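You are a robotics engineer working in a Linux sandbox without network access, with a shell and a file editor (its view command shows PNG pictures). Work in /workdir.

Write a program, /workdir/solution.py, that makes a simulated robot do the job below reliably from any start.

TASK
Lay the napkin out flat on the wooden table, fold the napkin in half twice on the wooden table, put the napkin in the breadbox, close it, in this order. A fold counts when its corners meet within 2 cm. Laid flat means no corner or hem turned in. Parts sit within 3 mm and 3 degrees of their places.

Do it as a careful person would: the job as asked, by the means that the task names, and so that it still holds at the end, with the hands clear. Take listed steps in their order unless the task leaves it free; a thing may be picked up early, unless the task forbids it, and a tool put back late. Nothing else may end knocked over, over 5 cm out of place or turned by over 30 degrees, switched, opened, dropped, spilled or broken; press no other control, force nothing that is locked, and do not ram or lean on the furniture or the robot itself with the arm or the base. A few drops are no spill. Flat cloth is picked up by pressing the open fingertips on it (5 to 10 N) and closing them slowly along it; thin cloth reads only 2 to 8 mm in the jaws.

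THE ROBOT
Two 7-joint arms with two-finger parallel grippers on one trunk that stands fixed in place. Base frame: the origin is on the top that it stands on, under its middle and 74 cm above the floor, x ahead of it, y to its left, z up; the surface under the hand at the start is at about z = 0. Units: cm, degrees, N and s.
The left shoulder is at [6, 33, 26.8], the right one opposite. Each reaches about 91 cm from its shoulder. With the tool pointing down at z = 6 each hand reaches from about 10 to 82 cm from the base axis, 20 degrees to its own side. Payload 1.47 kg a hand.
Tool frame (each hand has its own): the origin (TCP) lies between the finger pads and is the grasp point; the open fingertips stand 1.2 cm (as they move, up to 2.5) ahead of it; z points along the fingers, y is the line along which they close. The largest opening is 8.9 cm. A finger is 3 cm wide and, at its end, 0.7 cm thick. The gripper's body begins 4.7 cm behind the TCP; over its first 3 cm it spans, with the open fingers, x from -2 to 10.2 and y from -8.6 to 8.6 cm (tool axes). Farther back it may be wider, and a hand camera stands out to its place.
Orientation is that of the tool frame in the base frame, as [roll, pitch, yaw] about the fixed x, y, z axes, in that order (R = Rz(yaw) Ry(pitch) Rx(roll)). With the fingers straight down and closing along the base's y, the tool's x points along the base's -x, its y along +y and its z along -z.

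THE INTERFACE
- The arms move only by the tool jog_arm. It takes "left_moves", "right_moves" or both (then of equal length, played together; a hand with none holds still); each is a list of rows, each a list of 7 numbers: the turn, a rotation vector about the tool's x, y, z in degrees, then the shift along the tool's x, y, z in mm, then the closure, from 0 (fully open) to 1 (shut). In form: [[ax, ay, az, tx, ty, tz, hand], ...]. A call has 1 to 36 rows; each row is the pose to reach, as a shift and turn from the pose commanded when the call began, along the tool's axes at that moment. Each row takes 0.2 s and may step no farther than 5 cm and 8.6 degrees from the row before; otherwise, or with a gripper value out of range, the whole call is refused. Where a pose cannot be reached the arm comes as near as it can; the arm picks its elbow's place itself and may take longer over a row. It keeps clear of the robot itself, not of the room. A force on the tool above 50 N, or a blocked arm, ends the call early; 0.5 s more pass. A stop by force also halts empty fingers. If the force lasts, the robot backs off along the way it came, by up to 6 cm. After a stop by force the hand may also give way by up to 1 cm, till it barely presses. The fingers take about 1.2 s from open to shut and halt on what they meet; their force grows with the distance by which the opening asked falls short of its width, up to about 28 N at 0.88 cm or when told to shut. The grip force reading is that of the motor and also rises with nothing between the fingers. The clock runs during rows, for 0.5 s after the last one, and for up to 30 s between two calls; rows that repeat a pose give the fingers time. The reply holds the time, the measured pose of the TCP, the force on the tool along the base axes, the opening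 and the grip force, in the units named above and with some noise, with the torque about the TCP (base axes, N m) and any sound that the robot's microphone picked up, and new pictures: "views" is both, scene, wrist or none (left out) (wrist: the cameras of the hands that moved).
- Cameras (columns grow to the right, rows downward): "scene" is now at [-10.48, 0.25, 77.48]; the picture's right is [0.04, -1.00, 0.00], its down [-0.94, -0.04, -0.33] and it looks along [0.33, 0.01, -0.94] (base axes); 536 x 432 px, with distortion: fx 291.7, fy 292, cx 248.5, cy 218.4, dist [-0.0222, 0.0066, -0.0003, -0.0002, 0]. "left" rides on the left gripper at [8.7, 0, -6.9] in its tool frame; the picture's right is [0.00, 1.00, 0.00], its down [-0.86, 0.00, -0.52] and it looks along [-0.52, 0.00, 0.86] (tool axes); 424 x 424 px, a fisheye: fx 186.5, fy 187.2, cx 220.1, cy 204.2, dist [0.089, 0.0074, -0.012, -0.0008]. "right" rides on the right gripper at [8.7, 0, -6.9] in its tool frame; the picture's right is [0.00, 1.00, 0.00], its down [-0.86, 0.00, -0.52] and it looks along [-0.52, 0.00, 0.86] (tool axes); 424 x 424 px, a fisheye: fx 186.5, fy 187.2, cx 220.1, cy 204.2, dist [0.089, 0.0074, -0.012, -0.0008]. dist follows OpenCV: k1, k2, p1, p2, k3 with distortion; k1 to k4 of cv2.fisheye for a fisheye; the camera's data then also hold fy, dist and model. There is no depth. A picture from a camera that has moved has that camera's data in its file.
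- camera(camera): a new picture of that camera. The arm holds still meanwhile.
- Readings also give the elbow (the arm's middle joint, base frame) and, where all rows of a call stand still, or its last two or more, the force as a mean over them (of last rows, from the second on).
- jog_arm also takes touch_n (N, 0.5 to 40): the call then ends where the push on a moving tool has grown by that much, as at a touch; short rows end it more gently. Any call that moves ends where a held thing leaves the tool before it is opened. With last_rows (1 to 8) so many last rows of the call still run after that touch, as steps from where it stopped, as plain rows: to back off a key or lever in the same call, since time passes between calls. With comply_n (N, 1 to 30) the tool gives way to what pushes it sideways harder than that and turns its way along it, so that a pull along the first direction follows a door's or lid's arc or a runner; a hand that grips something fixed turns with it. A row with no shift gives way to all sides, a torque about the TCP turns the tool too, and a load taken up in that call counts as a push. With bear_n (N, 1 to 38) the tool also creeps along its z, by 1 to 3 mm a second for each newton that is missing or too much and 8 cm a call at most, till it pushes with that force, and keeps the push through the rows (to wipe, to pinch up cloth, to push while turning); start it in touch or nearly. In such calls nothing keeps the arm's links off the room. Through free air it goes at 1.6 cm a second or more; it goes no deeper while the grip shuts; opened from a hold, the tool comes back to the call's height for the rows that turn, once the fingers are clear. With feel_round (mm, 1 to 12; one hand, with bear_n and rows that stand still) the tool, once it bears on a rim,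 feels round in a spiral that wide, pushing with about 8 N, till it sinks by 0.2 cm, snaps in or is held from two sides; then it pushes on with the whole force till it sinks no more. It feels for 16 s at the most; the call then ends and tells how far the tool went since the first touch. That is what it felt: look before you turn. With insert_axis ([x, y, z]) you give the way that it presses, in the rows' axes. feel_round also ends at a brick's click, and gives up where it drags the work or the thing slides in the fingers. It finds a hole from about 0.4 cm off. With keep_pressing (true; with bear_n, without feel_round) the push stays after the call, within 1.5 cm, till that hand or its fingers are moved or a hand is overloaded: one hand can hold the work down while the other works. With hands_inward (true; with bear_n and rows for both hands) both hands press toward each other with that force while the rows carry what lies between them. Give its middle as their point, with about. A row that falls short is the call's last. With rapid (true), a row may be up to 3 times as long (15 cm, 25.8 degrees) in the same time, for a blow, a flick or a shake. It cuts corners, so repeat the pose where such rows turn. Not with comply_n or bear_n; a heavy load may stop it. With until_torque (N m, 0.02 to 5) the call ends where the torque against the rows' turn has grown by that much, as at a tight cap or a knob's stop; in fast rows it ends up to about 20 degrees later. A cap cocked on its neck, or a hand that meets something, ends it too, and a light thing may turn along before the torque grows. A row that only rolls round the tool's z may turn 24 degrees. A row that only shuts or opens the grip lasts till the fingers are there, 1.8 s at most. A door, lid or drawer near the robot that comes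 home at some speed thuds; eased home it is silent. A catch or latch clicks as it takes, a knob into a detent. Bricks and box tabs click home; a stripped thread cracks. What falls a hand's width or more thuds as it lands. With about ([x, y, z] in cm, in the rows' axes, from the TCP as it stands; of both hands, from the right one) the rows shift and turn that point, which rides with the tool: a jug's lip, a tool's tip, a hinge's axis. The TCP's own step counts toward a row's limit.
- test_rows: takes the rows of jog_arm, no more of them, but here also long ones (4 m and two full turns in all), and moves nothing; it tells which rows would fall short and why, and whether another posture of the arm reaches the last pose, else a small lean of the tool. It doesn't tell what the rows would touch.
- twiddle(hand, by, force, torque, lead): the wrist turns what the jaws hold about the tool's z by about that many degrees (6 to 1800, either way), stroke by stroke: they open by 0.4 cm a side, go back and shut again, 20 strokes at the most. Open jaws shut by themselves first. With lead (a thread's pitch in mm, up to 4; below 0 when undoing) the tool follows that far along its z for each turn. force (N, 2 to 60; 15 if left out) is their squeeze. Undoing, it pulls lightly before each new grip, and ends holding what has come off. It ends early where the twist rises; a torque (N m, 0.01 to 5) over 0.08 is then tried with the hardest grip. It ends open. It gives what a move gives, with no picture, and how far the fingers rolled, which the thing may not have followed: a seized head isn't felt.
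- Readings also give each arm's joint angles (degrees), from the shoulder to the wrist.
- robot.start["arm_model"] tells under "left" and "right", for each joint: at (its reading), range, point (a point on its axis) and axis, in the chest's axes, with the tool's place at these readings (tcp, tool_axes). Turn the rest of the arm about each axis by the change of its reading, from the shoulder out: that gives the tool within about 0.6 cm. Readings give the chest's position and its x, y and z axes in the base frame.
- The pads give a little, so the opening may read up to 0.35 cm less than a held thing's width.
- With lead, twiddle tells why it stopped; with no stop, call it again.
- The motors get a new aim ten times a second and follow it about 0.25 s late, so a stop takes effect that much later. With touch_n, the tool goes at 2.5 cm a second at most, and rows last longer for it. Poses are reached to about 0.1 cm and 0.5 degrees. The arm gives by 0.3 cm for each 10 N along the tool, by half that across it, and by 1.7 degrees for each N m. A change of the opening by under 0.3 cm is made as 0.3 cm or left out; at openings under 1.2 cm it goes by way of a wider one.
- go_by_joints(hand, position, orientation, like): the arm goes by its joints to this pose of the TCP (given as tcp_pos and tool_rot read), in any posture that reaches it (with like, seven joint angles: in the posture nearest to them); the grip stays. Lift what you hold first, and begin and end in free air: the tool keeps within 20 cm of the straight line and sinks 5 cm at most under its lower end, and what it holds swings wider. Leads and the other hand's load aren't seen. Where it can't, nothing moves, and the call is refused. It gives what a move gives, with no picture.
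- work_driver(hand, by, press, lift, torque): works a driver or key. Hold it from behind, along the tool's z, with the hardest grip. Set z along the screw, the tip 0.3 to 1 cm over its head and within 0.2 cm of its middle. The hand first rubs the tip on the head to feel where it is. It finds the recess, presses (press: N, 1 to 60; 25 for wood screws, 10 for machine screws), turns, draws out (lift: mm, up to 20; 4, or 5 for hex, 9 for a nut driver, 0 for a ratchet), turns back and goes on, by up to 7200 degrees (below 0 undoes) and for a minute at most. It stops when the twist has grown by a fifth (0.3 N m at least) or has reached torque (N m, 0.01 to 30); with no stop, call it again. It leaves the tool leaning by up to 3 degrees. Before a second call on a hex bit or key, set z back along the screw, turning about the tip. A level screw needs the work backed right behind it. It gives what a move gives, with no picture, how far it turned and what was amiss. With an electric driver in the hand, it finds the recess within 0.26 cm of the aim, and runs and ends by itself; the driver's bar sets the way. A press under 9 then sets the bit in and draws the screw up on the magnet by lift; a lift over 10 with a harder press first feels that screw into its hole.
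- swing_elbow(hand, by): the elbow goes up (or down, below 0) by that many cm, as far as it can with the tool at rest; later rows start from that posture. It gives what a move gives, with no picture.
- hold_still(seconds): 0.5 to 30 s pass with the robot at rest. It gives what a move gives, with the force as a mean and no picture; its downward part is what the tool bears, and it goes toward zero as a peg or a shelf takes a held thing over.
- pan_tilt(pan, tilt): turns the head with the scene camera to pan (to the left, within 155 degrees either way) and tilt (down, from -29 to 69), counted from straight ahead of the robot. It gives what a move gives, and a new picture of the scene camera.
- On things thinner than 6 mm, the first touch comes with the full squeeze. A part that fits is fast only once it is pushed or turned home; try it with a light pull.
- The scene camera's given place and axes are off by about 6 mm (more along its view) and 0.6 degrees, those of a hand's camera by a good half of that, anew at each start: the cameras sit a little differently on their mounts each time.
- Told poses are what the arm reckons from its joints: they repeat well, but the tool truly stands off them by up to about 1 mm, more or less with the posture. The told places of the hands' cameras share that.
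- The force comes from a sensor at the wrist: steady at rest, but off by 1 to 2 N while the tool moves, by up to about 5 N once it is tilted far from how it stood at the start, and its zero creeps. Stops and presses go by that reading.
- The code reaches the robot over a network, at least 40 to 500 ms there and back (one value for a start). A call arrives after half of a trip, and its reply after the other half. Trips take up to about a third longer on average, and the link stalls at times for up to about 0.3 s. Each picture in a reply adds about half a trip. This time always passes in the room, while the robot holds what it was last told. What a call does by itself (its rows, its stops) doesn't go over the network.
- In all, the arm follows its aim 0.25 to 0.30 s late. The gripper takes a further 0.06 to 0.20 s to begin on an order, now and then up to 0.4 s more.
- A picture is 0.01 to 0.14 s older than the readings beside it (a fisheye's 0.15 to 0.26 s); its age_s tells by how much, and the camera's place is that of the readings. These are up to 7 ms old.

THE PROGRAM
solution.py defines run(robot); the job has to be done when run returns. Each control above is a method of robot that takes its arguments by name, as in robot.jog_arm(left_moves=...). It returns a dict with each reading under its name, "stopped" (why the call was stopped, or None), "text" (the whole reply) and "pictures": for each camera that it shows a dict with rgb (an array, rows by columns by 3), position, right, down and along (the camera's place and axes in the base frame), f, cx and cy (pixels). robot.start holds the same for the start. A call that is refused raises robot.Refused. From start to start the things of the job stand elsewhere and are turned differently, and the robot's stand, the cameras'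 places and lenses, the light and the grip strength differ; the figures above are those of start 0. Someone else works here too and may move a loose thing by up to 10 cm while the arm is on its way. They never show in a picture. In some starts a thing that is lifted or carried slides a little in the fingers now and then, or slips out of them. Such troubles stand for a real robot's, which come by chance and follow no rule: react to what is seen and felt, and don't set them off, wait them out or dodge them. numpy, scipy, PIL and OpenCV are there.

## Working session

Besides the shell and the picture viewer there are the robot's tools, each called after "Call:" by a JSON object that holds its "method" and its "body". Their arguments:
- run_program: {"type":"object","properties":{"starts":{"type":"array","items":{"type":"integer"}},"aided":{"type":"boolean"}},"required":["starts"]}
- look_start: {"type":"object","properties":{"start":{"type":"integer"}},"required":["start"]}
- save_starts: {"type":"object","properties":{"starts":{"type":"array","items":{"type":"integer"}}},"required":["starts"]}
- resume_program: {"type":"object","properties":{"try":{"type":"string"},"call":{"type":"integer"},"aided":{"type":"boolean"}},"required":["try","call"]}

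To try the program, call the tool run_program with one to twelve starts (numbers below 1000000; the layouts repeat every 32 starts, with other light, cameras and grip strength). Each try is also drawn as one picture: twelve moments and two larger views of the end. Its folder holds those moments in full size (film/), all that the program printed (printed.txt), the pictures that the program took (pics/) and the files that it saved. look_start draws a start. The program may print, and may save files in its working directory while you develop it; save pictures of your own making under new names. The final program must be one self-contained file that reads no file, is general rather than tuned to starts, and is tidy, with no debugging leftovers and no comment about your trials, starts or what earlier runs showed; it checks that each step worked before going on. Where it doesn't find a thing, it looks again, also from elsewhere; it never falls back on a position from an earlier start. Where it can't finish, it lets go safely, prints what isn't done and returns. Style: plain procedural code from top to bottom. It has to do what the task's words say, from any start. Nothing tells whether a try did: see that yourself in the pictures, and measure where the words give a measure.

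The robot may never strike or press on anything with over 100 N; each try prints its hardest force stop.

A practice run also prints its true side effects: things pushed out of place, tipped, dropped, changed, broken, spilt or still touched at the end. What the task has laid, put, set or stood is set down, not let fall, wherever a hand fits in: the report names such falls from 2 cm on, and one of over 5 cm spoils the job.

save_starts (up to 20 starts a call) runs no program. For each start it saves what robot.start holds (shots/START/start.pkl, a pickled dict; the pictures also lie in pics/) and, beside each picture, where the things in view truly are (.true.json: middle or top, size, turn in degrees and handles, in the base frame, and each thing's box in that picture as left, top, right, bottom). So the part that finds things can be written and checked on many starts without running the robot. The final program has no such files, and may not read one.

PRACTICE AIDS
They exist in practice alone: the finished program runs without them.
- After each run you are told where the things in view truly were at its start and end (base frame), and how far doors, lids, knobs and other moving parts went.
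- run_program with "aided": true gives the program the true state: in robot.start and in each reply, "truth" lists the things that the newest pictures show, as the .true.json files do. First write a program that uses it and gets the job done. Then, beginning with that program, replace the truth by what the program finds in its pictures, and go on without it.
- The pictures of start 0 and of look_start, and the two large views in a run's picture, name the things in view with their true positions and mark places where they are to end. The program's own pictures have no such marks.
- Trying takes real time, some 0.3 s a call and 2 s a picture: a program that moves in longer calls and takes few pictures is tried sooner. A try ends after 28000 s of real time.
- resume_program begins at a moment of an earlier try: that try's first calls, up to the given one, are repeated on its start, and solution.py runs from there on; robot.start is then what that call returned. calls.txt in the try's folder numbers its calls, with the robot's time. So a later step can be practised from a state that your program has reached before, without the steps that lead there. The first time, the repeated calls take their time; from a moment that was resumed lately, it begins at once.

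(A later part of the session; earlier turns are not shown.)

```bash
cd /workdir/dev; cat vis.py vbox.py
```

```text
RES = 0.2
X0, X1, Y0, Y1 = -24.0, 72.0, -50.0, 100.0
GX, GY = np.meshgrid(np.arange(X1, X0, -RES), np.arange(Y1, Y0, -RES), indexing="ij")


def project(pic, pts):
    d = np.asarray(pts, float) - pic["position"]
    x, y, z = d @ pic["right"], d @ pic["down"], d @ pic["along"]
    k = pic["dist"]
    if pic["model"] == "fisheye":
        r = np.hypot(x, y) + 1e-9
        th = np.arctan2(r, z)
        s = th * (1 + k[0] * th**2 + k[1] * th**4 + k[2] * th**6 + k[3] * th**8) / r
        a, b, ok = x * s, y * s, th < 1.06
    else:
        zz = np.maximum(z, 1e-3)
        x, y = x / zz, y / zz
        r2 = np.minimum(x * x + y * y, 4.0)
        s = 1 + k[0] * r2 + k[1] * r2**2 + k[4] * r2**3
        a = x * s + 2 * k[2] * x * y + k[3] * (r2 + 2 * x * x)
        b = y * s + k[2] * (r2 + 2 * y * y) + 2 * k[3] * x * y
        ok = z > 1
    u, v = pic["f"] * a + pic["cx"], pic["fy"] * b + pic["cy"]
    h, w = pic["rgb"].shape[:2]
    return u, v, ok & (u > 1) & (u < w - 2) & (v > 1) & (v < h - 2)


def to_xy(cols_rows):
    p = np.asarray(cols_rows, float)
    return np.stack([X1 - p[..., 1] * RES, Y1 - p[..., 0] * RES], -1)


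def to_px(xy):
    p = np.asarray(xy, float)
    return np.stack([(Y1 - p[..., 1]) / RES, (X1 - p[..., 0]) / RES], -1)


def sample(img, xy):
    p = to_px(xy).astype(np.float32)
    q = p.reshape(-1, 1, 2) if p.ndim != 3 else p
    return cv2.remap(img.astype(np.float32), q[..., 0], q[..., 1], cv2.INTER_LINEAR).reshape(p.shape[:-1])


def disc(cm):
    n = 2 * int(round(cm / RES)) + 1
    return cv2.getStructuringElement(cv2.MORPH_ELLIPSE, (n, n))


def own_hand(pic):
    """Pixels of a hand camera that show its own fingers or housing."""
    g = cv2.GaussianBlur(pic["rgb"].max(2).astype(np.float32), (0, 0), 0.8)
    hide = np.zeros(g.shape, np.uint8)
    if pic["model"] == "fisheye":
        hide[215:] = g[215:] < 0.36 * np.percentile(g[40:300, 100:330], 70)
        hide = cv2.dilate(cv2.morphologyEx(hide, cv2.MORPH_OPEN, np.ones((5, 5), np.uint8)), np.ones((5, 5), np.uint8))
        hide[322:] = 1
    return hide


def top_view(pic, z=0.15):
    u, v, ok = project(pic, np.stack([GX, GY, np.full_like(GX, z)], -1))
    u, v = u.astype(np.float32), v.astype(np.float32)
    ok &= cv2.remap(own_hand(pic), u, v, cv2.INTER_NEAREST) == 0
    src = pic["rgb"].astype(np.float32)
    rgb = cv2.GaussianBlur(cv2.remap(cv2.GaussianBlur(src, (0, 0), 0.5), u, v, cv2.INTER_LINEAR), (0, 0), 0.7)
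    log = np.log(rgb + 2)
    red, yellow = log[..., 0] - log[..., 1], log[..., 1] - log[..., 2]
    on = ok & (GX > -10) & (GX < 52) & (GY > -45) & (GY < 80)
    bright = on & (log[..., 1] > np.percentile(log[..., 1][on], 30))
    wood = bright & (yellow > np.percentile(yellow[bright], 80) - 0.1)
    wood &= red < np.percentile(red[wood], 30) + 0.06
    return {"rgb": rgb, "ok": ok, "red": red - np.median(red[wood]), "yellow": yellow - np.median(yellow[wood]), "light": log[..., 1] - np.median(log[..., 1][wood]), "eye": np.array(pic["position"])}


def cloth_mask(view):
    checks = (view["ok"] & (view["red"] > 0.36) & (view["yellow"] < -0.1 + 0.15 * view["red"])).astype(np.uint8)
    checks = cv2.morphologyEx(checks, cv2.MORPH_OPEN, np.ones((2, 2), np.uint8))
    if checks.sum() < 30:
        return np.zeros_like(checks)
    near = cv2.dilate(checks, disc(3.0)) > 0
    inner = (cv2.dilate(checks, disc(1.0)) > 0) & (cv2.erode(near.astype(np.uint8), disc(3.0)) > 0) | (checks > 0)
    cloth = np.median(view["yellow"][inner])
    wood = (view["ok"] & ~near & (view["yellow"] > cloth + 0.06) & (view["red"] < 0.09)).astype(np.float32)
    level = (cloth + (cv2.GaussianBlur(view["yellow"] * wood, (0, 0), 12)) / (cv2.GaussianBlur(wood, (0, 0), 12) + 1e-3)) / 2
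    mask = (view["ok"] & near & ((view["yellow"] < level) & (GX < S.get("edge", X1) - 0.4) | (checks > 0))).astype(np.uint8)
    mask = cv2.morphologyEx(cv2.morphologyEx(mask, cv2.MORPH_CLOSE, disc(0.4)), cv2.MORPH_OPEN, np.ones((3, 3), np.uint8))
    n, labels = cv2.connectedComponents(mask)
    best = np.argmax(np.bincount(labels[checks > 0], minlength=n)[1:]) + 1
    rim = max(cv2.findContours((labels == best).astype(np.uint8), cv2.RETR_EXTERNAL, cv2.CHAIN_APPROX_NONE)[0], key=len)
    return cv2.drawContours(np.zeros_like(mask), [rim], 0, 1, -1)


def outline(mask):
    """The mask's rim as points 0.2 cm apart, counterclockwise seen from above."""
    rims = cv2.findContours(mask, cv2.RETR_EXTERNAL, cv2.CHAIN_APPROX_NONE)[0]
    if not rims:
        return np.zeros((0, 2))
    p = to_xy(max(rims, key=len)[:, 0])
    if np.sum(p[:, 0] * np.roll(p[:, 1], -1) - p[:, 1] * np.roll(p[:, 0], -1)) < 0:
        p = p[::-1]
    p = (p + np.roll(p, 1, 0) + np.roll(p, -1, 0)) / 3
    p = np.vstack([p, p[:1]])
    s = np.r_[0, np.cumsum(np.linalg.norm(np.diff(p, axis=0), axis=1))]
    t = np.arange(0, s[-1], 0.2)
    return np.stack([np.interp(t, s, p[:, 0]), np.interp(t, s, p[:, 1])], -1)


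CHECK = 2.96


def weave(view, mask, centres, spread=1.5):
    """Direction (modulo 90 degrees) and strength of the check pattern round each centre."""
    off = np.stack(np.meshgrid(*[np.arange(-3.2, 3.3, 0.4)] * 2), -1).reshape(-1, 2)
    pts = centres[:, None] + off
    w = sample(cv2.erode(mask, disc(0.2)), pts) * np.exp(-(off**2).sum(1) / (2 * spread**2))
    val = np.minimum(sample(view["red"], pts), 0.7)
    total = w.sum(1, keepdims=True) + 1e-6
    val = (val - (val * w).sum(1, keepdims=True) / total) * w / total
    turns = np.arange(0, 180, 3.0)
    amp = np.abs(val @ np.exp(2j * np.pi / CHECK * off @ unit(turns)))
    both = np.sqrt(amp[:, :30] * amp[:, 30:]) + (amp[:, :30] + amp[:, 30:]) / 2
    return turns[both.argmax(1)], both.max(1)


def survey(view, mask):
    """The rim with, for each point, its heading, its bend, and whether it runs along the weave as a hem does."""
    o = outline(mask)
    ahead, behind = np.roll(o, -6, 0) - o, o - np.roll(o, 6, 0)
    heading = np.degrees(np.arctan2(*(ahead + behind).T[::-1]))
    ahead, behind = np.roll(o, -12, 0) - np.roll(o, -2, 0), np.roll(o, 2, 0) - np.roll(o, 12, 0)
    bend = wrap(np.degrees(np.arctan2(*ahead.T[::-1]) - np.arctan2(*behind.T[::-1])))
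    grain, strength = weave(view, mask, o + 1.3 * unit(heading + 90).T)
    seen = sample(cv2.erode(view["ok"].astype(np.uint8), disc(0.6)), o) > 0.5
    skew = wrap(heading - grain, 90)
    return {"rim": o, "heading": heading, "bend": bend, "skew": skew, "strength": strength, "seen": seen, "hem": seen & (np.abs(skew) < 17) & (strength > 0.06)}


def hem_from(sv, i, way):
    """Index of the farthest rim point up to which a hem runs from the corner i."""
    n = len(sv["rim"])
    end, misses = i, 0
    for k in range(6, min(190, n // 2)):
        j = (i + way * k) % n
        if sv["hem"][j]:
            end, misses = j, max(0, misses - 1)
        else:
            misses += 1
        if misses > 11 or (k > 12 and abs(sv["bend"][j]) > 50):
            break
    return end


def tips(sv, least=50):
    """Convex points of the rim, each with the two hems that leave it."""
    b, o = sv["bend"], sv["rim"]
    found = []
    for i in np.flatnonzero((b > least) & sv["seen"]):
        if b[i] < np.roll(b, 10 - i)[:21].max():
            continue
        ends = [hem_from(sv, i, way) for way in (1, -1)]
        found.append({"i": i, "at": o[i], "bend": b[i], "ends": ends, "runs": [float(np.linalg.norm(o[j] - o[i])) for j in ends],
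                      "out": angle(o[i] - (o[(i + 12) % len(o)] + o[i - 12]) / 2)})
    return found


SIDE, RIM, PLATE, KNOB = 24.0, 5.0, 1.2, 3.0


def brown_mask(view):
    cloth = cv2.dilate(cloth_mask(view), disc(0.4)) > 0
    brown = view["ok"] & ~cloth & (view["red"] > 0.035) & (view["red"] - 0.2 * view["light"] > 0.13) & (view["light"] < -0.1)
    return brown.astype(np.float32), view["ok"] & ~cloth


def find_square(view, top, near, within=12):
    """Best place of a brown square block of this height, as (score, [x, y, yaw]); the view is one of the table's plane."""
    tone = 4 * np.clip(view["red"], 0, 0.3) - 0.5 * np.clip(view["light"], -1.6, 0.3)
    tone[view["yellow"] + view["red"] < -0.2] = 0
    tone[~brown_mask(view)[1]] = np.nan
    eye = view["eye"]
    along = np.linspace(-11, 11, 12)

    def score(centres, yaw):
        total = 0
        for k in range(4):
            n, t = unit(yaw + 90 * k), unit(yaw + 90 * k + 90)
            p = centres[:, None] + n * SIDE / 2 + along[:, None] * t
            z = np.where((eye[:2] - centres) @ n > SIDE / 2, 0, top)[:, None, None]
            p = eye[:2] + (p - eye[:2]) * eye[2] / (eye[2] - z)
            total = total + np.nan_to_num(np.clip(sample(tone, p - 0.7 * n) - sample(tone, p + 0.7 * n), -0.3, 0.6), nan=0.1).mean(1) / 4
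        return total

    best = (0.0, np.r_[near[:2], 0.0])
    for reach, step, turns in ((within, 1.0, np.arange(-45, 45, 5.0)), (1, 0.2, np.arange(-4, 4.1, 1))):
        grid = best[1][:2] + np.stack(np.meshgrid(*[np.arange(-reach, reach + 0.01, step)] * 2), -1).reshape(-1, 2)
        for yaw in best[1][2] + turns:
            s = score(grid, yaw)
            if s.max() > best[0]:
                best = (float(s.max()), np.r_[grid[s.argmax()], wrap(yaw, 90)])
    return best


def find_knob(view, near=None, reach=14):
    """The grey spot with brown wood all round it, as (score, place)."""
    def ring(img, inner, outer):
        kernel = disc(outer).astype(np.float32)
        if inner:
            m = int(round((outer - inner) / RES))
            kernel[m:-m, m:-m] -= disc(inner)
        return cv2.filter2D(img.astype(np.float32), -1, kernel / kernel.sum())
    brown, seen = brown_mask(view)
    grey = np.where(view["ok"], np.clip(-(view["red"] + 0.5 * view["yellow"]) * 5 + 0.2, 0, 1), 0)
    around = ring(brown, 2.6, 6.0) / (ring(view["ok"], 2.6, 6.0) + 0.05)
    score = ring(grey, 0, 1.6) * np.clip((around - 0.45) / 0.3, 0, 1)
    if near is not None:
        score = score * (np.hypot(GX - near[0], GY - near[1]) < reach)
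    i = np.unravel_index(score.argmax(), score.shape)
    w = grey * (np.hypot(GX - GX[i], GY - GY[i]) < 2.4) + 1e-12
    return float(score[i]), np.array([(GX * w).sum(), (GY * w).sum()]) / w.sum()


def far_edge(view, y0, y1):
    """Where the table ends between these two y, or None."""
    cols = (GY[0] > y0) & (GY[0] < y1)
    bare = view["ok"] & (cloth_mask(view) == 0)
    step = 0
    for level in (view["light"], 2 * view["yellow"]):
        level = np.where(bare, level, np.nan)[:, cols]
        step = step + np.nan_to_num(np.minimum(np.abs(np.roll(level, -4, 0) - np.roll(level, 4, 0)), 0.6)).mean(1) * (GX[:, 0] > 40)
    w = np.maximum(step - 0.6 * step.max(), 0) * (np.abs(GX[:, 0] - GX[step.argmax(), 0]) < 2)
    return float(w @ GX[:, 0] / w.sum()) if step.max() > 0.15 else None


def fit_square(pic, centre, yaw, z):
    """Fits a square's top to its edges in the picture: x, y, yaw, height and the slopes along x and y, or None."""
    logs = np.log(cv2.GaussianBlur(pic["rgb"].astype(np.float32), (0, 0), 0.7) + 2)
    tone = 3 * (logs[..., 0] - logs[..., 1]) - logs[..., 1]
    tone[cv2.dilate(own_hand(pic), np.ones((3, 3), np.uint8)) > 0] = np.nan
    eye = np.array(pic["position"])
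    fit = np.array([*centre, yaw, z, 0.0, 0.0])
    for reach in (2.4, 1.2, 0.8, 0.8):
        d = np.linspace(-reach, reach, 49)
        rows, gaps, sides = [], [], []
        for k in range(4):
            n, t = unit(fit[2] + 90 * k), unit(fit[2] + 90 * k + 90)
            for s in np.linspace(-10.5, 10.5, 22):
                p = n * (SIDE / 2 + d[:, None, None]) + t * (s + np.linspace(-0.4, 0.4, 5)[:, None])
                u, v, ok = project(pic, np.dstack([p + fit[:2], fit[3] + p @ np.radians(fit[4:])]))
                line = np.where(ok, cv2.remap(tone, u.astype(np.float32), v.astype(np.float32), cv2.INTER_LINEAR), np.nan).mean(1)
                lo, hi = np.flatnonzero(np.r_[True, np.isnan(line[:24])])[-1], 24 + np.flatnonzero(np.r_[np.isnan(line[24:]), True])[0]
                if lo > 19 or hi < 30:
                    continue
                rise = line[lo:hi] - line[hi - 3:hi].mean()
                inside = np.flatnonzero(rise > 0.45)
                if len(inside) < 3 or inside[-1] > len(rise) - 5:
                    continue
                j = inside[-1] + np.argmax(rise[inside[-1]:] < 0.3)
                edge = np.interp(0.3, rise[[j, j - 1]], d[lo:hi][[j, j - 1]])
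                p = n * SIDE / 2 + t * s
                lever = n @ (p + fit[:2] - eye[:2]) / (eye[2] - fit[3])
                weight = 1 / (1 + max(lever, 0.5) ** 2)
                rows.append(weight * np.array([*n, -np.radians(s), lever, *(lever * np.radians(p))]))
                gaps.append(weight * edge)
                sides.append(k)
        if np.sum(np.bincount(sides, minlength=4) >= 5) < 3:
            return None
        rows, gaps, w = np.array(rows), np.array(gaps), np.ones(len(gaps))
        prior = np.diag([0, 0, 0, 0.05, 0.015, 0.015]) * (reach / 0.8) ** 2
        for _ in range(6):
            step = np.linalg.lstsq(np.vstack([rows * w[:, None], prior]), np.r_[gaps * w, prior @ (np.r_[fit[:3], z, 0, 0] - fit)], rcond=None)[0]
            miss = np.abs(gaps - rows @ step)
            w = 1 / np.sqrt(1 + (miss / (2 * np.median(miss) + 0.005)) ** 2)
        fit = fit + step
    return fit if np.median(miss) < 0.05 else None


def mount_error(pic):
    """How far a hand camera truly sits from its told place (right, down, along), from the outlines of its own open fingertips."""
    edges = [((x, 4.44, 1.2), (0, -0.7, 0.7)) for x in np.linspace(-1.1, 1.0, 8)]
    edges += [((1.5, y, 1.2), (0.7, 0, 0.7)) for y in np.linspace(4.65, 4.95, 8)]
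    edges += [((1.5, 5.14, z), (0.4, 0.9, 0)) for z in np.linspace(0.2, 0.9, 8)]
    at, out = (np.vstack([a, a * [1, -1, 1]]) for a in np.array(edges).transpose(1, 0, 2))
    tool = np.array([[0, 1, 0], [-0.856, 0, -0.517], [-0.517, 0, 0.856]])
    lens = {**pic, "position": np.zeros(3), "right": np.eye(3)[0], "down": np.eye(3)[1], "along": np.eye(3)[2]}
    grey = np.minimum(pic["rgb"].max(2), np.percentile(pic["rgb"].max(2)[230:270, 180:260], 30)).astype(np.float32)
    best = np.zeros(3)
    for reach, gap, blur in ((1.4, 0.2, 1.5), (0.3, 0.1, 1.0), (0.08, 0.1, 1.0)):
        img = cv2.GaussianBlur(grey, (0, 0), blur)
        grid = best + np.stack(np.meshgrid(*[np.linspace(-reach, reach, 15)] * 3), -1).reshape(-1, 3)
        score = 0
        for side in (1, -1):
            u, v, _ = project(lens, (at + side * gap * out - [8.7, 0, -6.9]) @ tool.T - grid[:, None])
            score = score + side * cv2.remap(img, u.astype(np.float32), v.astype(np.float32), cv2.INTER_LINEAR).mean(1)
        best = grid[score.argmax()]
    return best - MOUNT_BIAS, score.max() / grey.max()


MOUNT_BIAS = np.array([0.02, -0.19, 0.42])


def corrected(pic, error):
    return {**pic, "position": np.array(pic["position"]) + error @ np.array([pic["right"], pic["down"], pic["along"]])}
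```

```bash
cd /workdir/runs; for s in 1 2 3 4 5 6; do echo "=== $s"; grep -nE "^-> |TROUBLE|EMPTY|STOPPED|FLAT|rect |SHORT|MOVED" 051_start$s/log.txt | sed -E 's/rect \{.*\} yaw/rect yaw/; s/array//g' | cut -c1-200 | awk '/FLAT/{print; exit} {print}' ; done | head -330
```

```text
=== 1
12:   rect yaw 44 sides [16.2 20.9 14.8 20.7] short [2.1 1.7 2.6 1. ] area 303 dent 4.2
13:-> drape [27.5 52. ] 11
19:   rect yaw 14 sides [39.2 13.1 38.8 10.5] short [-3.1  5.9  0.2  3.5] area 374 dent 5.9
23:-> spread 0.68 -1 {'right': (([18.84514881,  5.14138925]), 166.09830603407727), 'left': (([48.60205826, 19.94634339]), 68.07386239035023)}
38:   rect yaw 21 sides [33.8 34.1 33.7 34. ] short [0.3 9.6 1.5 0.5] area 959 dent 8.3
43:-> spread 1.18 1 {'right': (([58.21011653, 16.29621777]), 330.1704089069999), 'left': (([45.59777757, 48.24993384]), 74.10352952978042)}
49:   SHORT right 0.6873380639363338 [35.6 11.2 35.  39.9  0.   0. ] [35.4 11.3 34.3 40.2  0.5  0.4] ["left joints allow a turn about the tool's z of: [210.0, -280.0]", "right joints allow a turn abou
58:   rect yaw -3 sides [32.3 33.4 33.7 34.1] short [0.6 0.2 1.3 0. ] area 1113 dent 1.0
79:-> open [] {'left': (([25.35490367,  8.60434637]), -143.14495348962956), 'right': (([58.91333004,  6.92399587]), -43.14495348962956)}
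84:   EMPTY ['left']
91:   SHORT right 0.6875337201851303 [ 47.6  12.   35.  -40.4  -3.4  -3.7] [ 47.6  11.8  34.4 -40.3  -2.8  -3.8] ["left joints allow a turn about the tool's z of: [30.0, -320.0]", "right joints allow 
100:   rect yaw 1 sides [33.7 34.  34.3 33.8] short [-0.1  1.6  0.5  0.3] area 1148 dent 1.2
116:-> open [135] {'left': (([24.14267225,  7.48311751]), -138.72257075757483), 'right': (([58.57715596,  8.85701032]), -38.722570757574815)}
122:   SHORT right 0.6186898608673026 [ 47.6  11.1  35.  -39.9  -2.7  -2.9] [ 47.6  11.2  34.4 -39.8  -2.   -2.7] ["left joints allow a turn about the tool's z of: [30.0, -320.0]", "right joints allow
131:   rect yaw 0 sides [34.3 32.5 33.8 33.9] short [0.6 0.7 0.6 0.2] area 1131 dent 0.5
152:-> open [] {'left': (([24.8       ,  8.72031676]), -140.0), 'right': (([58.71056774,  7.8039958 ]), -40.0)}
159:   EMPTY ['left']
164:   SHORT right 0.6183224887138837 [ 47.6  11.9  35.  -39.7  -3.4  -3.7] [ 47.5  12.   34.4 -39.9  -2.9  -3.3] ["left joints allow a turn about the tool's z of: [40.0, -320.0]", "right joints allow
173:   rect yaw 6 sides [31.4 34.3 34.  34.4] short [0.5 1.2 0.5 0.5] area 1120 dent 1.8
180:-> open [] {'left': (([23.68803675,  8.71152104]), -134.42017100522497), 'right': (([57.5341238 , 11.80703414]), -34.42017100522496)}
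187:   STOPPED: stopped in row 11 (right hand): the held thing left the tool; the commanded pose is now the measured one ('left', ([ 29.,  31.,  21., -88.,   8.,  -1.]), [-7.6, 43.09, 51.3], [30.5, -4
191:   TROUBLE: the napkin was lost or a hand was stopped
194:   rect yaw -14 sides [35.5 29.7 34.7 30.8] short [ 0.9  8.2 -0.7  4.8] area 869 dent 5.8
199:-> spread 1.03 -1 {'right': (([53.57674036,  1.21480774]), 310.46710470483924), 'left': (([19.98711715,  4.37910291]), 213.06176684268587)}
206:   SHORT right 0.6667416358755497 [ 47.6  11.2  35.  -40.1  -2.7  -2.9] [ 47.4  11.2  34.4 -39.9  -2.3  -2.9] ["left joints allow a turn about the tool's z of: [80.0, -320.0]", "right joints allow
215:   rect yaw -10 sides [30.6 34.5 32.2 34.4] short [0.4 0.4 5.8 0.7] area 972 dent 5.0
222:-> spread 1.18 1 {'right': (([50.26315587,  4.45641736]), 298.1541552347565), 'left': (([55.66188013, 38.96909111]), 45.92856498201155)}
229:   SHORT right 0.646135135253576 [35.6 11.  35.  40.   0.   0. ] [35.4 11.1 34.4 40.1  0.3  0.3] ["left joints allow a turn about the tool's z of: [210.0, -280.0]", "right joints allow a turn abou
238:   rect yaw -2 sides [33.1 34.4 33.6 34.3] short [0.2 0.9 0.5 0.1] area 1140 dent 0.6
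250:FLAT
=== 2
12:   rect yaw 27 sides [19.3 19.9 18.5 20.6] short [1.9 5.4 2.  1.2] area 288 dent 6.8
13:-> drape [21.2 55.9] 11
27:   rect yaw 32 sides [42.4 14.3 41.4 15. ] short [ 7.2  1.   6.4 -0.8] area 449 dent 5.9
31:-> spread 0.8 -1 {'right': (([42.7573079 ,  9.76023881]), -38.98492700882811), 'left': (([13.50030283,  1.38413199]), 228.94506820161928)}
48:   rect yaw -3 sides [22.3 32.1 24.6 33.3] short [ 0.3 -1.5  1.2  0.3] area 781 dent 0.9
52:-> spread 1.17 1 {'right': (([43.89865247, 13.30688176]), 304.9797478308182), 'left': (([43.02480483, 47.742201  ]), 56.93984333201192)}
59:   SHORT right 0.6609829192154222 [30.5 19.5 35.  39.9  0.   0. ] [30.4 19.3 34.4 40.2  0.4  0.2] ["left joints allow a turn about the tool's z of: [200.0, -280.0]", "right joints allow a turn abou
68:   rect yaw -1 sides [31.2 33.8 29.2 33.9] short [-0.   0.9  0.6  0.9] area 1021 dent 1.6
73:-> open [] {'left': (([22.44340936, 16.35397878]), -141.26948401644015), 'right': (([51.44633396, 15.90688099]), -41.269484016440146)}
78:   SHORT right 0.6027536226418583 [ 42.5  21.8  35.  -40.2  -7.8 -11.7] [ 42.4  21.9  34.4 -40.4  -7.4 -11.3] ["left joints allow a turn about the tool's z of: [90.0, -330.0]", "right joints allow 
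89:   STOPPED: stopped in row 4 (left hand): the arm was blocked (forearm on something outside); the commanded pose is now the measured one ('left', ([  21.,   47.,   10., -126.,    2.,    3.]), [-14.
90:   STOPPED: stopped in row 1 (left hand): the arm was blocked (forearm on something outside); the commanded pose is now the measured one ('left', ([  21.,   47.,   13., -126.,    2.,    3.]), [-14.
93:   rect yaw 1 sides [34.2 33.8 33.2 34.1] short [ 0.9  0.4 -0.4  0.2] area 1148 dent 0.5
105:FLAT
=== 3
12:   rect yaw -7 sides [16.7 21.2 19.2 20.5] short [-0.2  1.9  5.7  0.8] area 292 dent 5.5
13:-> drape [19.8 73.4] 18
24:   rect yaw 13 sides [40.9 19.1 41.2 19.1] short [0.8 9.1 1.2 5.7] area 575 dent 7.6
26:-> long way {'right': (([14.72894446,  9.32938737]), 198.85459459299224), 'left': (([51.10012772, 21.86099052]), np.float64(-1.671969902084541))}
44:   rect yaw -32 sides [26.1 31.5 26.9 31. ] short [ 0.6 -0.3 12.8  2.5] area 581 dent 11.1
50:-> spread 0.71 1 {'right': (([22.44054651, 13.50006252]), -115.85732131768594), 'left': (([42.95711327, 36.93047154]), 16.77543368012107)}
68:   rect yaw 7 sides [29.9 31.4 27.3 33.3] short [-0.9  0.4  0.5  0.9] area 928 dent 0.9
74:-> spread 1.24 -1 {'right': (([29.3142504 , 13.69511186]), 248.57192033470255), 'left': (([23.03639449, 45.36208471]), 135.4943177709015)}
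94:   rect yaw -6 sides [34.  34.1 32.2 33.6] short [0.3 0.2 0.9 0.6] area 1122 dent 0.7
104:-> square
107:   rect yaw -7 sides [34.1 34.1 33.7 33.9] short [0.3 0.1 0.6 0.6] area 1145 dent 0.6
114:FLAT
=== 4
17:   rect yaw 25 sides [14.  20.3 15.3 17.9] short [2.9 2.  0.1 0.2] area 256 dent 2.2
18:-> drape [19.2 51. ] -47
26:   rect yaw 12 sides [40.6 17.6 38.3 19.9] short [ 7.8  8.6 -2.4  5.5] area 483 dent 7.2
29:-> long way {'right': (([14.07943816,  3.69855867]), 207.48511089817208), 'left': (([46.55577477, 20.44831435]), np.float64(52.993495262355054))}
36:   SHORT right 0.7129875839191874 [42.7 18.6 35.   0.3 -5.2 -7.3] [43.  18.6 34.4 -0.1 -5.  -6.9] ["left joints allow a turn about the tool's z of: [220.0, -190.0]", "right joints allow a turn abou
49:   rect yaw -3 sides [22.  39.1 22.1 42.2] short [10.2  1.8  2.1 11.2] area 507 dent 10.4
53:-> spread 0.84 1 {'right': (([22.95155825, 11.09984972]), 274.28402555646994), 'left': (([40.32167904, 32.05245641]), 8.115649992919401)}
72:   rect yaw 0 sides [31.5 31.3 28.1 28.4] short [ 0.2  0.1  0.4 -1.1] area 903 dent 1.5
78:-> spread 0.97 1 {'right': (([51.44678901, 17.8134157 ]), -75.21450861803001), 'left': (([53.46095103, 47.7242668 ]), 48.50730745178085)}
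83:   SHORT right 0.6561148656512903 [30.7 21.7 35.  39.8 -0.8 -1.8] [30.5 21.7 34.4 39.7 -0.5 -1.7] ["left joints allow a turn about the tool's z of: [210.0, -280.0]", "right joints allow a turn abou
96:   rect yaw 3 sides [33.  29.9 31.1 28.8] short [ 0.1  0.2  4.6 -1.7] area 872 dent 6.0
103:-> drape [53.9 48.4] 46
109:   rect yaw 4 sides [41.5 25.4 36.7 25.8] short [ 4.9 11.   0.7  2. ] area 778 dent 7.6
114:-> long way {'right': (([14.95653538,  4.52901568]), 215.8660729817134), 'left': (([45.37684403, 26.36321896]), np.float64(61.30016751072665))}
134:   rect yaw 38 sides [33.4 33.3 32.6 31.5] short [ 2.5 13.8 -0.1  0.3] area 841 dent 10.4
137:-> spread 1.17 1 {'right': (([23.44069777, 11.18944391]), 258.67619031609354), 'left': (([48.88317395, 31.7490394 ]), -1.7551227929466506)}
143:   EMPTY ['left']
147:   SHORT right 0.6202023265296587 [30.7 20.5 35.  40.2  0.   0. ] [30.8 20.4 34.4 40.1  0.5  0.2] ["left joints allow a turn about the tool's z of: [210.0, -280.0]", "right joints allow a turn abo
156:   rect yaw -5 sides [29.6 32.7 32.6 32.8] short [ 1.  -1.1  0.2  0.1] area 1032 dent 0.9
162:-> open [] {'left': (([21.58188413, 20.13197365]), -145.08475066673284), 'right': (([53.94597907, 16.4441404 ]), -45.084750666732845)}
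169:   STOPPED: stopped in row 17 (left hand): the held thing left the tool; the commanded pose is now the measured one ('left', ([  43.,   45.,   35., -140.,    0.,   -0.]), [0.71, 44.9, 53.59], [48.
173:   TROUBLE: the napkin was lost or a hand was stopped
176:   rect yaw -6 sides [35.  16.1 33.6 15.1] short [2.9 8.  1.1 2.4] area 403 dent 6.1
181:-> drape [16.1 13.4] -174
185:   SHORT left 0.7075759358365379 [58.7 34.6 45.  10.  -4.  -0.1] [58.7 35.  44.5 10.4 -3.8 -0.1] ["left joints allow a turn about the tool's z of: [180.0, -170.0]"]
188:   rect yaw 22 sides [40.1 19.4 36.3 18.6] short [10.4  8.5  1.3 -2.6] area 458 dent 7.1
193:-> long way {'right': (([14.67494359,  5.46698684]), 203.58340886534404), 'left': (([46.0639495 , 19.01412793]), np.float64(51.95650661330865))}
199:   SHORT left 0.655383864350899 [42.7 45.1 35.   0.   0.   0. ] [42.4 45.3 34.4  0.2  0.4  0.3] ["left joints allow a turn about the tool's z of: [220.0, -200.0]", "right joints allow a turn about
200:   SHORT right 0.6118749932664972 [42.7 19.7 35.  -0.1 -6.3 -9. ] [42.8 19.4 34.5 -0.3 -6.4 -9.1] ["left joints allow a turn about the tool's z of: [220.0, -200.0]", "right joints allow a turn abo
213:   rect yaw 4 sides [14.1 36.4 19.5 38.2] short [1.3 2.6 1.8 4. ] area 571 dent 5.0
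219:-> spread 1.04 1 {'right': (([38.87015137, 18.60725461]), 315.43807254856773), 'left': (([29.74758313, 51.11021111]), 104.99177368175916)}
225:   SHORT right 0.6859853198400538 [30.7 20.1 35.  39.8  0.   0. ] [30.5 19.9 34.4 40.1  0.2  0.2] ["left joints allow a turn about the tool's z of: [200.0, -280.0]", "right joints allow a turn abo
234:   rect yaw 0 sides [31.9 33.  31.9 33.8] short [1.6 0.6 1.8 0. ] area 1070 dent 1.3
241:-> open [45, -135] {'left': (([23.12861648, 17.42285539]), -140.0), 'right': (([54.2, 16.4]), -40.0)}
248:   SHORT right 0.7929891510159403 [ 42.7  20.6  35.  -40.1  -6.8  -9.9] [ 42.5  20.5  34.2 -40.   -6.6  -9.9] ["left joints allow a turn about the tool's z of: [80.0, -330.0]", "right joints allow
259:   STOPPED: stopped in row 4 (left hand): the arm was blocked (forearm on something outside); the commanded pose is now the measured one ('left', ([  21.,   47.,    9., -126.,    2.,    4.]), [-15
260:   STOPPED: stopped in row 2 (left hand): the arm was blocked (forearm on something outside); the commanded pose is now the measured one ('left', ([  21.,   47.,   12., -126.,    2.,    3.]), [-16
263:   rect yaw 3 sides [30.8 20.  30.8 18.3] short [ 1.   3.1  7.6 -0.5] area 402 dent 6.0
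267:-> drape [51.1 54.2] 24
277:   rect yaw 28 sides [31.7 15.9 29.9 13.4] short [ 3.4  4.5  2.7 -2.2] area 359 dent 4.4
280:-> drape [25.  -2.5] -64
287:   rect yaw -37 sides [14.6 23.8 15.1 26. ] short [-1.4  0.4  1.   6. ] area 317 dent 4.1
292:-> drape [26.3 24.8] 87
299:   rect yaw 27 sides [36.9 10.3 35.3 13.7] short [ 6.5  2.   1.  -0. ] area 364 dent 5.5
300:-> long way {'right': (([15.74474544,  1.36930688]), 195.70117108028288), 'left': (([44.6028881 ,  9.69253741]), np.float64(-26.899452334281925))}
=== 5
12:   rect yaw 40 sides [19.8 24.6 17.3 24.2] short [2.7 6.6 3.  2. ] area 343 dent 6.5
13:-> drape [23.3 49.4] 9
18:   SHORT left 0.6275349832889561 [58.7 29.2 45.  10.  -4.   0.3] [59.  29.2 44.4 10.  -3.6  0.5] ["left joints allow a turn about the tool's z of: [200.0, -160.0]"]
26:   rect yaw 24 sides [41.5 15.3 39.  15.1] short [7.4 4.9 3.3 0.5] area 426 dent 5.3
29:-> spread 0.71 -1 {'right': (([13.0181274 , -0.42769568]), 180.34285744547), 'left': (([35.02784631, 17.51896325]), 75.686521564287)}
49:   rect yaw 4 sides [28.7 31.6 30.1 34.2] short [0.3 1.4 2.7 0.6] area 957 dent 2.4
56:-> spread 1.17 1 {'right': (([51.404151  , 16.71978036]), 313.5365930179497), 'left': (([48.35688981, 51.15401169]), 58.63638027131064)}
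70:   rect yaw 0 sides [31.9 33.  32.1 33.8] short [ 0.2  1.2  0.4 -0. ] area 1078 dent 0.8
75:-> open [] {'left': (([22.08970754, 15.2       ]), -140.0), 'right': (([54.2, 15.6]), -40.0)}
83:   EMPTY ['left']
95:   rect yaw 3 sides [32.9 33.3 34.4 33.6] short [0.2 1.9 0.4 0.7] area 1103 dent 2.1
102:-> open [135] {'left': (([19.70978878, 16.30289688]), -136.97536158730298), 'right': (([54.01834215, 18.05156792]), -36.975361587303)}
109:   SHORT right 0.6977826869260082 [ 42.7  18.9  35.  -39.9  -5.2  -7.3] [ 42.5  18.9  34.3 -39.8  -5.1  -7.2] ["left joints allow a turn about the tool's z of: [80.0, -330.0]", "right joints allow
116:   STOPPED: stopped in row 3 (left hand): the arm was blocked (forearm on something outside); the commanded pose is now the measured one ('left', ([  21.,   47.,    5., -125.,    1.,    4.]), [-16
117:   STOPPED: stopped in row 2 (left hand): the arm was blocked (forearm on something outside); the commanded pose is now the measured one ('left', ([  21.,   47.,    6., -125.,    2.,    3.]), [-14
120:   rect yaw 2 sides [34.5 32.8 33.  33.9] short [0.3 0.5 1.8 0.2] area 1122 dent 1.6
125:-> open [-135] {'left': (([21.84295423, 17.14230275]), -138.1722791122359), 'right': (([54.06614354, 16.32113794]), -38.1722791122359)}
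130:   SHORT right 0.6907575539848263 [ 42.7  19.9  35.  -40.2  -6.3  -9. ] [ 42.6  20.   34.3 -40.1  -5.8  -8.8] ["left joints allow a turn about the tool's z of: [80.0, -330.0]", "right joints allow
137:   STOPPED: stopped in row 4 (left hand): the arm was blocked (forearm on something outside); the commanded pose is now the measured one ('left', ([  21.,   47.,    7., -127.,    2.,    4.]), [-16
138:   STOPPED: stopped in row 2 (left hand): the arm was blocked (forearm on something outside); the commanded pose is now the measured one ('left', ([  21.,   47.,    8., -127.,    3.,    4.]), [-15
141:   rect yaw 5 sides [32.9 33.1 34.3 34.5] short [0.5 1.  1.2 0.6] area 1138 dent 1.1
162:-> open [135, -135] {'left': (([19.70699088, 15.77263907]), -135.27037598798051), 'right': (([53.5669509, 18.0819486]), -35.27037598798053)}
168:   SHORT right 0.6538509337561421 [ 42.7  19.2  35.  -39.9  -5.8  -8.2] [ 42.7  19.3  34.4 -39.7  -5.7  -7.6] ["left joints allow a turn about the tool's z of: [80.0, -330.0]", "right joints allow
177:   rect yaw 1 sides [34.3 34.2 33.7 34.4] short [0.5 1.  0.1 0.4] area 1161 dent 0.9
193:-> open [135] {'left': (([19.52962597, 15.62260942]), -138.5545433308973), 'right': (([53.70205485, 16.36930692]), -38.5545433308973)}
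202:   SHORT right 0.6248663631199928 [ 42.7  18.9  35.  -39.7  -5.2  -7.3] [ 42.7  19.   34.4 -39.6  -4.8  -7.2] ["left joints allow a turn about the tool's z of: [80.0, -340.0]", "right joints allow
206:   TROUBLE: the napkin was lost or a hand was stopped
209:   rect yaw -13 sides [35.3 20.4 33.6 19.9] short [ 1.7 10.7  0.9  0.6] area 526 dent 8.5
213:-> spread 0.79 -1 {'right': (([49.17481346, -2.75086145]), 305.0013203310032), 'left': (([17.95052416,  6.0357259 ]), -140.84084424416164)}
226:   rect yaw -2 sides [31.7 33.2 29.4 33.9] short [0.4 2.  1.4 0.3] area 1010 dent 2.0
233:-> spread 1.18 1 {'right': (([50.35783473, 14.76426411]), 306.3426200419831), 'left': (([51.11846715, 49.11814541]), 50.0)}
238:   SHORT right 0.696781693944062 [30.7 19.  35.  40.1  0.   0. ] [30.6 19.  34.3 40.2  0.2  0.2] ["left joints allow a turn about the tool's z of: [200.0, -280.0]", "right joints allow a turn abou
247:   rect yaw -1 sides [31.8 33.6 33.6 34.3] short [0.  1.7 0.6 0.9] area 1111 dent 1.1
252:-> open [135] {'left': (([20.61352006, 15.08939841]), -140.83305218645776), 'right': (([53.95368228, 14.11990073]), -40.83305218645776)}
257:   SHORT right 0.6509179121174791 [ 42.7  19.3  35.  -40.2  -5.7  -8.2] [ 42.7  19.5  34.4 -40.1  -5.3  -7.8] ["left joints allow a turn about the tool's z of: [80.0, -330.0]", "right joints allow
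264:   STOPPED: stopped in row 3 (left hand): the arm was blocked (forearm on something outside); the commanded pose is now the measured one ('left', ([  21.,   47.,    6., -126.,    2.,    3.]), [-16
265:   STOPPED: stopped in row 2 (left hand): the arm was blocked (forearm on something outside); the commanded pose is now the measured one ('left', ([  21.,   48.,    6., -127.,    3.,    3.]), [-16
268:   rect yaw 3 sides [33.9 32.6 34.5 34.6] short [0.5 0.3 1.1 0.7] area 1153 dent 0.9
273:-> open [] {'left': (([20.1154516 , 14.60530099]), -137.07182043788816), 'right': (([54.0905018 , 15.92197724]), -37.071820437888164)}
278:   SHORT right 0.6210615015174986 [ 42.7  19.   35.  -40.3  -5.8  -8.2] [ 42.6  19.2  34.4 -40.1  -5.3  -7.8] ["left joints allow a turn about the tool's z of: [80.0, -330.0]", "right joints allow
285:   STOPPED: stopped in row 3 (left hand): the arm was blocked (forearm on something outside); the commanded pose is now the measured one ('left', ([  21.,   47.,    5., -126.,    1.,    3.]), [-14
286:   STOPPED: stopped in row 3 (left hand): the arm was blocked (forearm on something outside); the commanded pose is now the measured one ('left', ([  21.,   47.,    7., -126.,    1.,    3.]), [-16
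289:   rect yaw 2 sides [34.3 33.4 32.9 34.5] short [0.8 1.1 2.  1. ] area 1120 dent 2.5
294:-> open [-135] {'left': (([22.09480692, 16.95874365]), -137.93632848648903), 'right': (([53.71831845, 16.29492811]), -37.93632848648903)}
306:   STOPPED: stopped in row 4 (left hand): the arm was blocked (forearm on something outside); the commanded pose is now the measured one ('left', ([  21.,   47.,    7., -127.,    3.,    3.]), [-15
307:   STOPPED: stopped in row 1 (left hand): the arm was blocked (forearm on something outside); the commanded pose is now the measured one ('left', ([  21.,   47.,    7., -127.,    2.,    3.]), [-14
310:   rect yaw 5 sides [32.8 31.3 34.1 34.3] short [0.4 0.4 0.6 0.6] area 1091 dent 2.0
315:-> open [] {'left': (([20.29886881, 16.45581058]), -134.72820909739997), 'right': (([54.31802968, 19.16412894]), -34.72820909739997)}
320:   SHORT right 0.7067423452888038 [ 42.7  19.   35.  -40.   -5.2  -7.3] [ 42.8  19.1  34.3 -39.8  -4.9  -6.8] ["left joints allow a turn about the tool's z of: [80.0, -330.0]", "right joints allow
327:   STOPPED: stopped in row 3 (left hand): the arm was blocked (forearm on something outside); the commanded pose is now the measured one ('left', ([  21.,   47.,    5., -126.,    1.,    4.]), [-14
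328:   STOPPED: stopped in row 2 (left hand): the arm was blocked (forearm on something outside); the commanded pose is now the measured one ('left', ([  21.,   47.,    6., -126.,    1.,    4.]), [-14
331:   rect yaw 0 sides [34.  33.7 33.4 34. ] short [0.4 1.3 0.3 0.5] area 1132 dent 1.3
338:-> open [] {'left': (([18.4, 13.6]), -140.0), 'right': (([51.8       , 13.53578597]), -40.0)}
343:   EMPTY ['left']
347:   SHORT right 0.6452200596202723 [ 42.7  19.9  35.  -40.1  -6.3  -9. ] [ 42.8  19.8  34.4 -40.1  -5.5  -8.8] ["left joints allow a turn about the tool's z of: [80.0, -330.0]", "right joints allow
354:   STOPPED: stopped in row 4 (left hand): the arm was blocked (forearm on something outside); the commanded pose is now the measured one ('left', ([  21.,   47.,    7., -126.,    2.,    4.]), [-16
356:   STOPPED: stopped in row 2 (left hand): the arm was blocked (forearm on something outside); the commanded pose is now the measured one ('left', ([  21.,   47.,    8., -127.,    2.,    4.]), [-16
357:   STOPPED: stopped in row 2 (left hand): the arm was blocked (forearm on something outside); the commanded pose is now the measured one ('left', ([  21.,   48.,    8., -127.,    3.,    3.]), [-16
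=== 6
17:   rect yaw -9 sides [15.3 22.3 15.9 23.4] short [2.7 2.1 0.1 6.8] area 266 dent 5.7
18:-> drape [17.5 70.8] 40
26:   rect yaw 13 sides [39.4 15.7 37.9 12.6] short [0.2 8.2 1.3 1.6] area 433 dent 6.9
29:-> long way {'right': (([12.50229417,  8.03976198]), 194.67792623611624), 'left': (([48.84603884, 17.63251834]), np.float64(1.0408670920874918))}
48:   rect yaw -36 sides [25.3 30.5 24.9 28.3] short [ 0.7  1.1 14.7 -1. ] area 475 dent 11.7
54:-> spread 0.77 1 {'right': (([24.99482586, 14.12415578]), -44.1080160218212), 'left': (([41.31369212, 36.24082477]), 10.626995257558946)}
72:   rect yaw 0 sides [30.6 34.  30.8 33.4] short [-0.1  4.1 11.4  0.5] area 703 dent 8.3
76:-> spread 0.71 -1 {'right': (([42.67172774, 18.46391617]), -61.60867577636766), 'left': (([23.26126286, 42.35374043]), 149.68736441452512)}
82:   SHORT right 0.8253987651893526 [ 42.5  21.9  35.  -39.9  -7.8 -11.7] [ 42.4  21.8  34.2 -39.9  -7.3 -11.7] ["left joints allow a turn about the tool's z of: [270.0, -160.0]", "right joints allow
95:   rect yaw -11 sides [29.6 28.1 28.5 28. ] short [ 0.1 -0.8  1.9  0.1] area 811 dent 1.7
100:-> spread 0.98 1 {'right': (([47.33783041, 14.50028495]), -62.053864898746426), 'left': (([52.84100213, 41.55203293]), 40.09783730177203)}
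105:   SHORT right 0.7031060348903052 [30.5 22.7 35.  40.  -1.6 -3.7] [30.5 22.7 34.3 40.  -0.9 -3.6] ["left joints allow a turn about the tool's z of: [210.0, -270.0]", "right joints allow a turn abo
118:   rect yaw 0 sides [32.8 31.5 31.8 28.9] short [ 0.3  0.   0.7 -0.3] area 964 dent 1.3
124:-> spread 1.09 -1 {'right': (([23.63484911, 17.06729959]), 241.1315371657716), 'left': (([21.54305799, 49.70130882]), 128.29337912096224)}
130:   SHORT right 0.7207078693496076 [ 42.5  20.3  35.  -39.7  -6.2  -9.1] [ 42.7  20.2  34.3 -39.6  -5.8  -8.9] ["left joints allow a turn about the tool's z of: [210.0, -160.0]", "right joints allo
143:   rect yaw 0 sides [34.1 34.2 34.  33.9] short [0.5 0.  1.  0.4] area 1147 dent 0.6
154:-> open [-135] {'left': (([20.18224139, 14.98224139]), -140.0), 'right': (([53.79128443, 15.04202026]), -40.0)}
159:   EMPTY ['right']
160:   SHORT right 0.7368853370776232 [50.5 18.1  4.1 49.9 -0.2 -0.1] [50.2 18.1  3.4 50.   0.2  0.1] ["right joints allow a turn about the tool's z of: [190.0, -190.0]"]
165:   SHORT right 0.7364706631579867 [ 42.5  20.1  35.  -39.9  -6.2  -9.1] [ 42.4  20.   34.3 -39.9  -5.9  -9. ] ["left joints allow a turn about the tool's z of: [30.0, -340.0]", "right joints allow
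174:   rect yaw 0 sides [34.3 31.5 34.  31.6] short [0.3 1.  1.  0.8] area 1071 dent 0.8
184:-> open [] {'left': (([19.29377569, 18.79102951]), -140.0), 'right': (([52.82798667, 18.97945853]), -40.0)}
191:   SHORT right 0.6730720185006088 [ 42.5  19.6  35.  -39.7  -5.7  -8.2] [ 42.4  19.6  34.3 -39.6  -5.4  -7.9] ["left joints allow a turn about the tool's z of: [80.0, -330.0]", "right joints allow
198:   STOPPED: stopped in row 4 (left hand): the arm was blocked (forearm on something outside); the commanded pose is now the measured one ('left', ([  21.,   47.,    8., -125.,    3.,    4.]), [-14
199:   STOPPED: stopped in row 2 (left hand): the arm was blocked (forearm on something outside); the commanded pose is now the measured one ('left', ([  21.,   47.,   10., -125.,    3.,    4.]), [-14
202:   rect yaw 1 sides [31.9 34.2 32.  34.5] short [0.6 1.2 0.7 0.2] area 1080 dent 1.5
209:-> open [] {'left': (([18.12362442, 14.76443346]), -138.73839113966878), 'right': (([50.06801632, 15.19189738]), -38.73839113966878)}
215:   EMPTY ['right']
216:   SHORT right 0.6658077800686923 [46.7 18.2  4.1 50.9 -0.4 -0. ] [46.4 18.1  3.5 51.  -0.1  0.2] ["right joints allow a turn about the tool's z of: [190.0, -200.0]", 'hardest press of base, trunk
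220:   SHORT right 0.6721528218374773 [ 42.5  21.   35.  -40.3  -6.7  -9.9] [ 42.6  21.   34.3 -39.7  -6.1  -9.7] ["left joints allow a turn about the tool's z of: [80.0, -330.0]", "right joints allow
227:   STOPPED: stopped in row 4 (left hand): the arm was blocked (forearm on something outside); the commanded pose is now the measured one ('left', ([  21.,   47.,    7., -126.,    2.,    4.]), [-16
228:   STOPPED: stopped in row 2 (left hand): the arm was blocked (forearm on something outside); the commanded pose is now the measured one ('left', ([  21.,   48.,    8., -126.,    3.,    3.]), [-16
231:   rect yaw -2 sides [34.4 33.7 33.9 34.2] short [1.  0.5 2.  0.5] area 1152 dent 1.4
236:-> open [-135] {'left': (([19.84411142, 18.3621911 ]), -141.92736181724985), 'right': (([52.63524081, 15.49821373]), -41.92736181724983)}
242:   SHORT right 0.6911555375982752 [ 42.5  19.9  35.  -40.   -6.3  -9. ] [ 42.6  20.   34.3 -40.   -5.5  -8.6] ["left joints allow a turn about the tool's z of: [80.0, -330.0]", "right joints allow
249:   STOPPED: stopped in row 4 (left hand): the arm was blocked (forearm on something outside); the commanded pose is now the measured one ('left', ([  21.,   47.,    9., -126.,    2.,    3.]), [-15
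250:   STOPPED: stopped in row 2 (left hand): the arm was blocked (forearm on something outside); the commanded pose is now the measured one ('left', ([  21.,   48.,    9., -126.,    2.,    3.]), [-16
253:   rect yaw 6 sides [33.3 34.1 33.7 34.8] short [0.7 0.6 2.6 0.7] area 1143 dent 2.2
263:-> open [-135] {'left': (([21.31019761, 17.55498851]), -133.64089179375654), 'right': (([53.45632683, 19.52987258]), -33.64089179375654)}
269:   STOPPED: stopped in row 18 (right hand): the held thing left the tool; the commanded pose is now the measured one ('left', ([  43.,   45.,   35., -140.,    0.,   -0.]), [0.59, 45.01, 53.48], [4
273:   TROUBLE: the napkin was lost or a hand was stopped
276:   rect yaw 18 sides [38.2 17.7 36.6 14. ] short [ 3.8  8.  -0.3  3. ] area 484 dent 6.1
281:-> spread 0.62 1 {'right': (([19.89069549,  5.6000525 ]), 241.5489942261624), 'left': (([48.20859368, 15.10389328]), -53.72891143939333)}
299:   rect yaw -7 sides [26.2 33.3 28.8 33.3] short [0.5 1.3 0.3 7.5] area 808 dent 5.5
304:-> spread 1.22 -1 {'right': (([25.15554341, 14.90173096]), -133.30067383991945), 'left': (([29.61526419, 46.2015989 ]), 122.16618907579976)}
311:   SHORT right 0.6385117880630043 [ 42.5  20.8  35.  -39.9  -6.7  -9.9] [ 42.8  20.6  34.4 -39.8  -6.5  -9.5] ["left joints allow a turn about the tool's z of: [260.0, -160.0]", "right joints allo
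315:   TROUBLE: the napkin was lost or a hand was stopped
318:   rect yaw 15 sides [41.  16.8 37.6 15.6] short [2.  7.3 1.7 3.6] area 494 dent 6.5
323:-> spread 0.87 -1 {'right': (([15.69979225, 11.39529116]), 177.8676031123537), 'left': (([40.5034353 , 29.19087369]), 70.74204111113568)}
```

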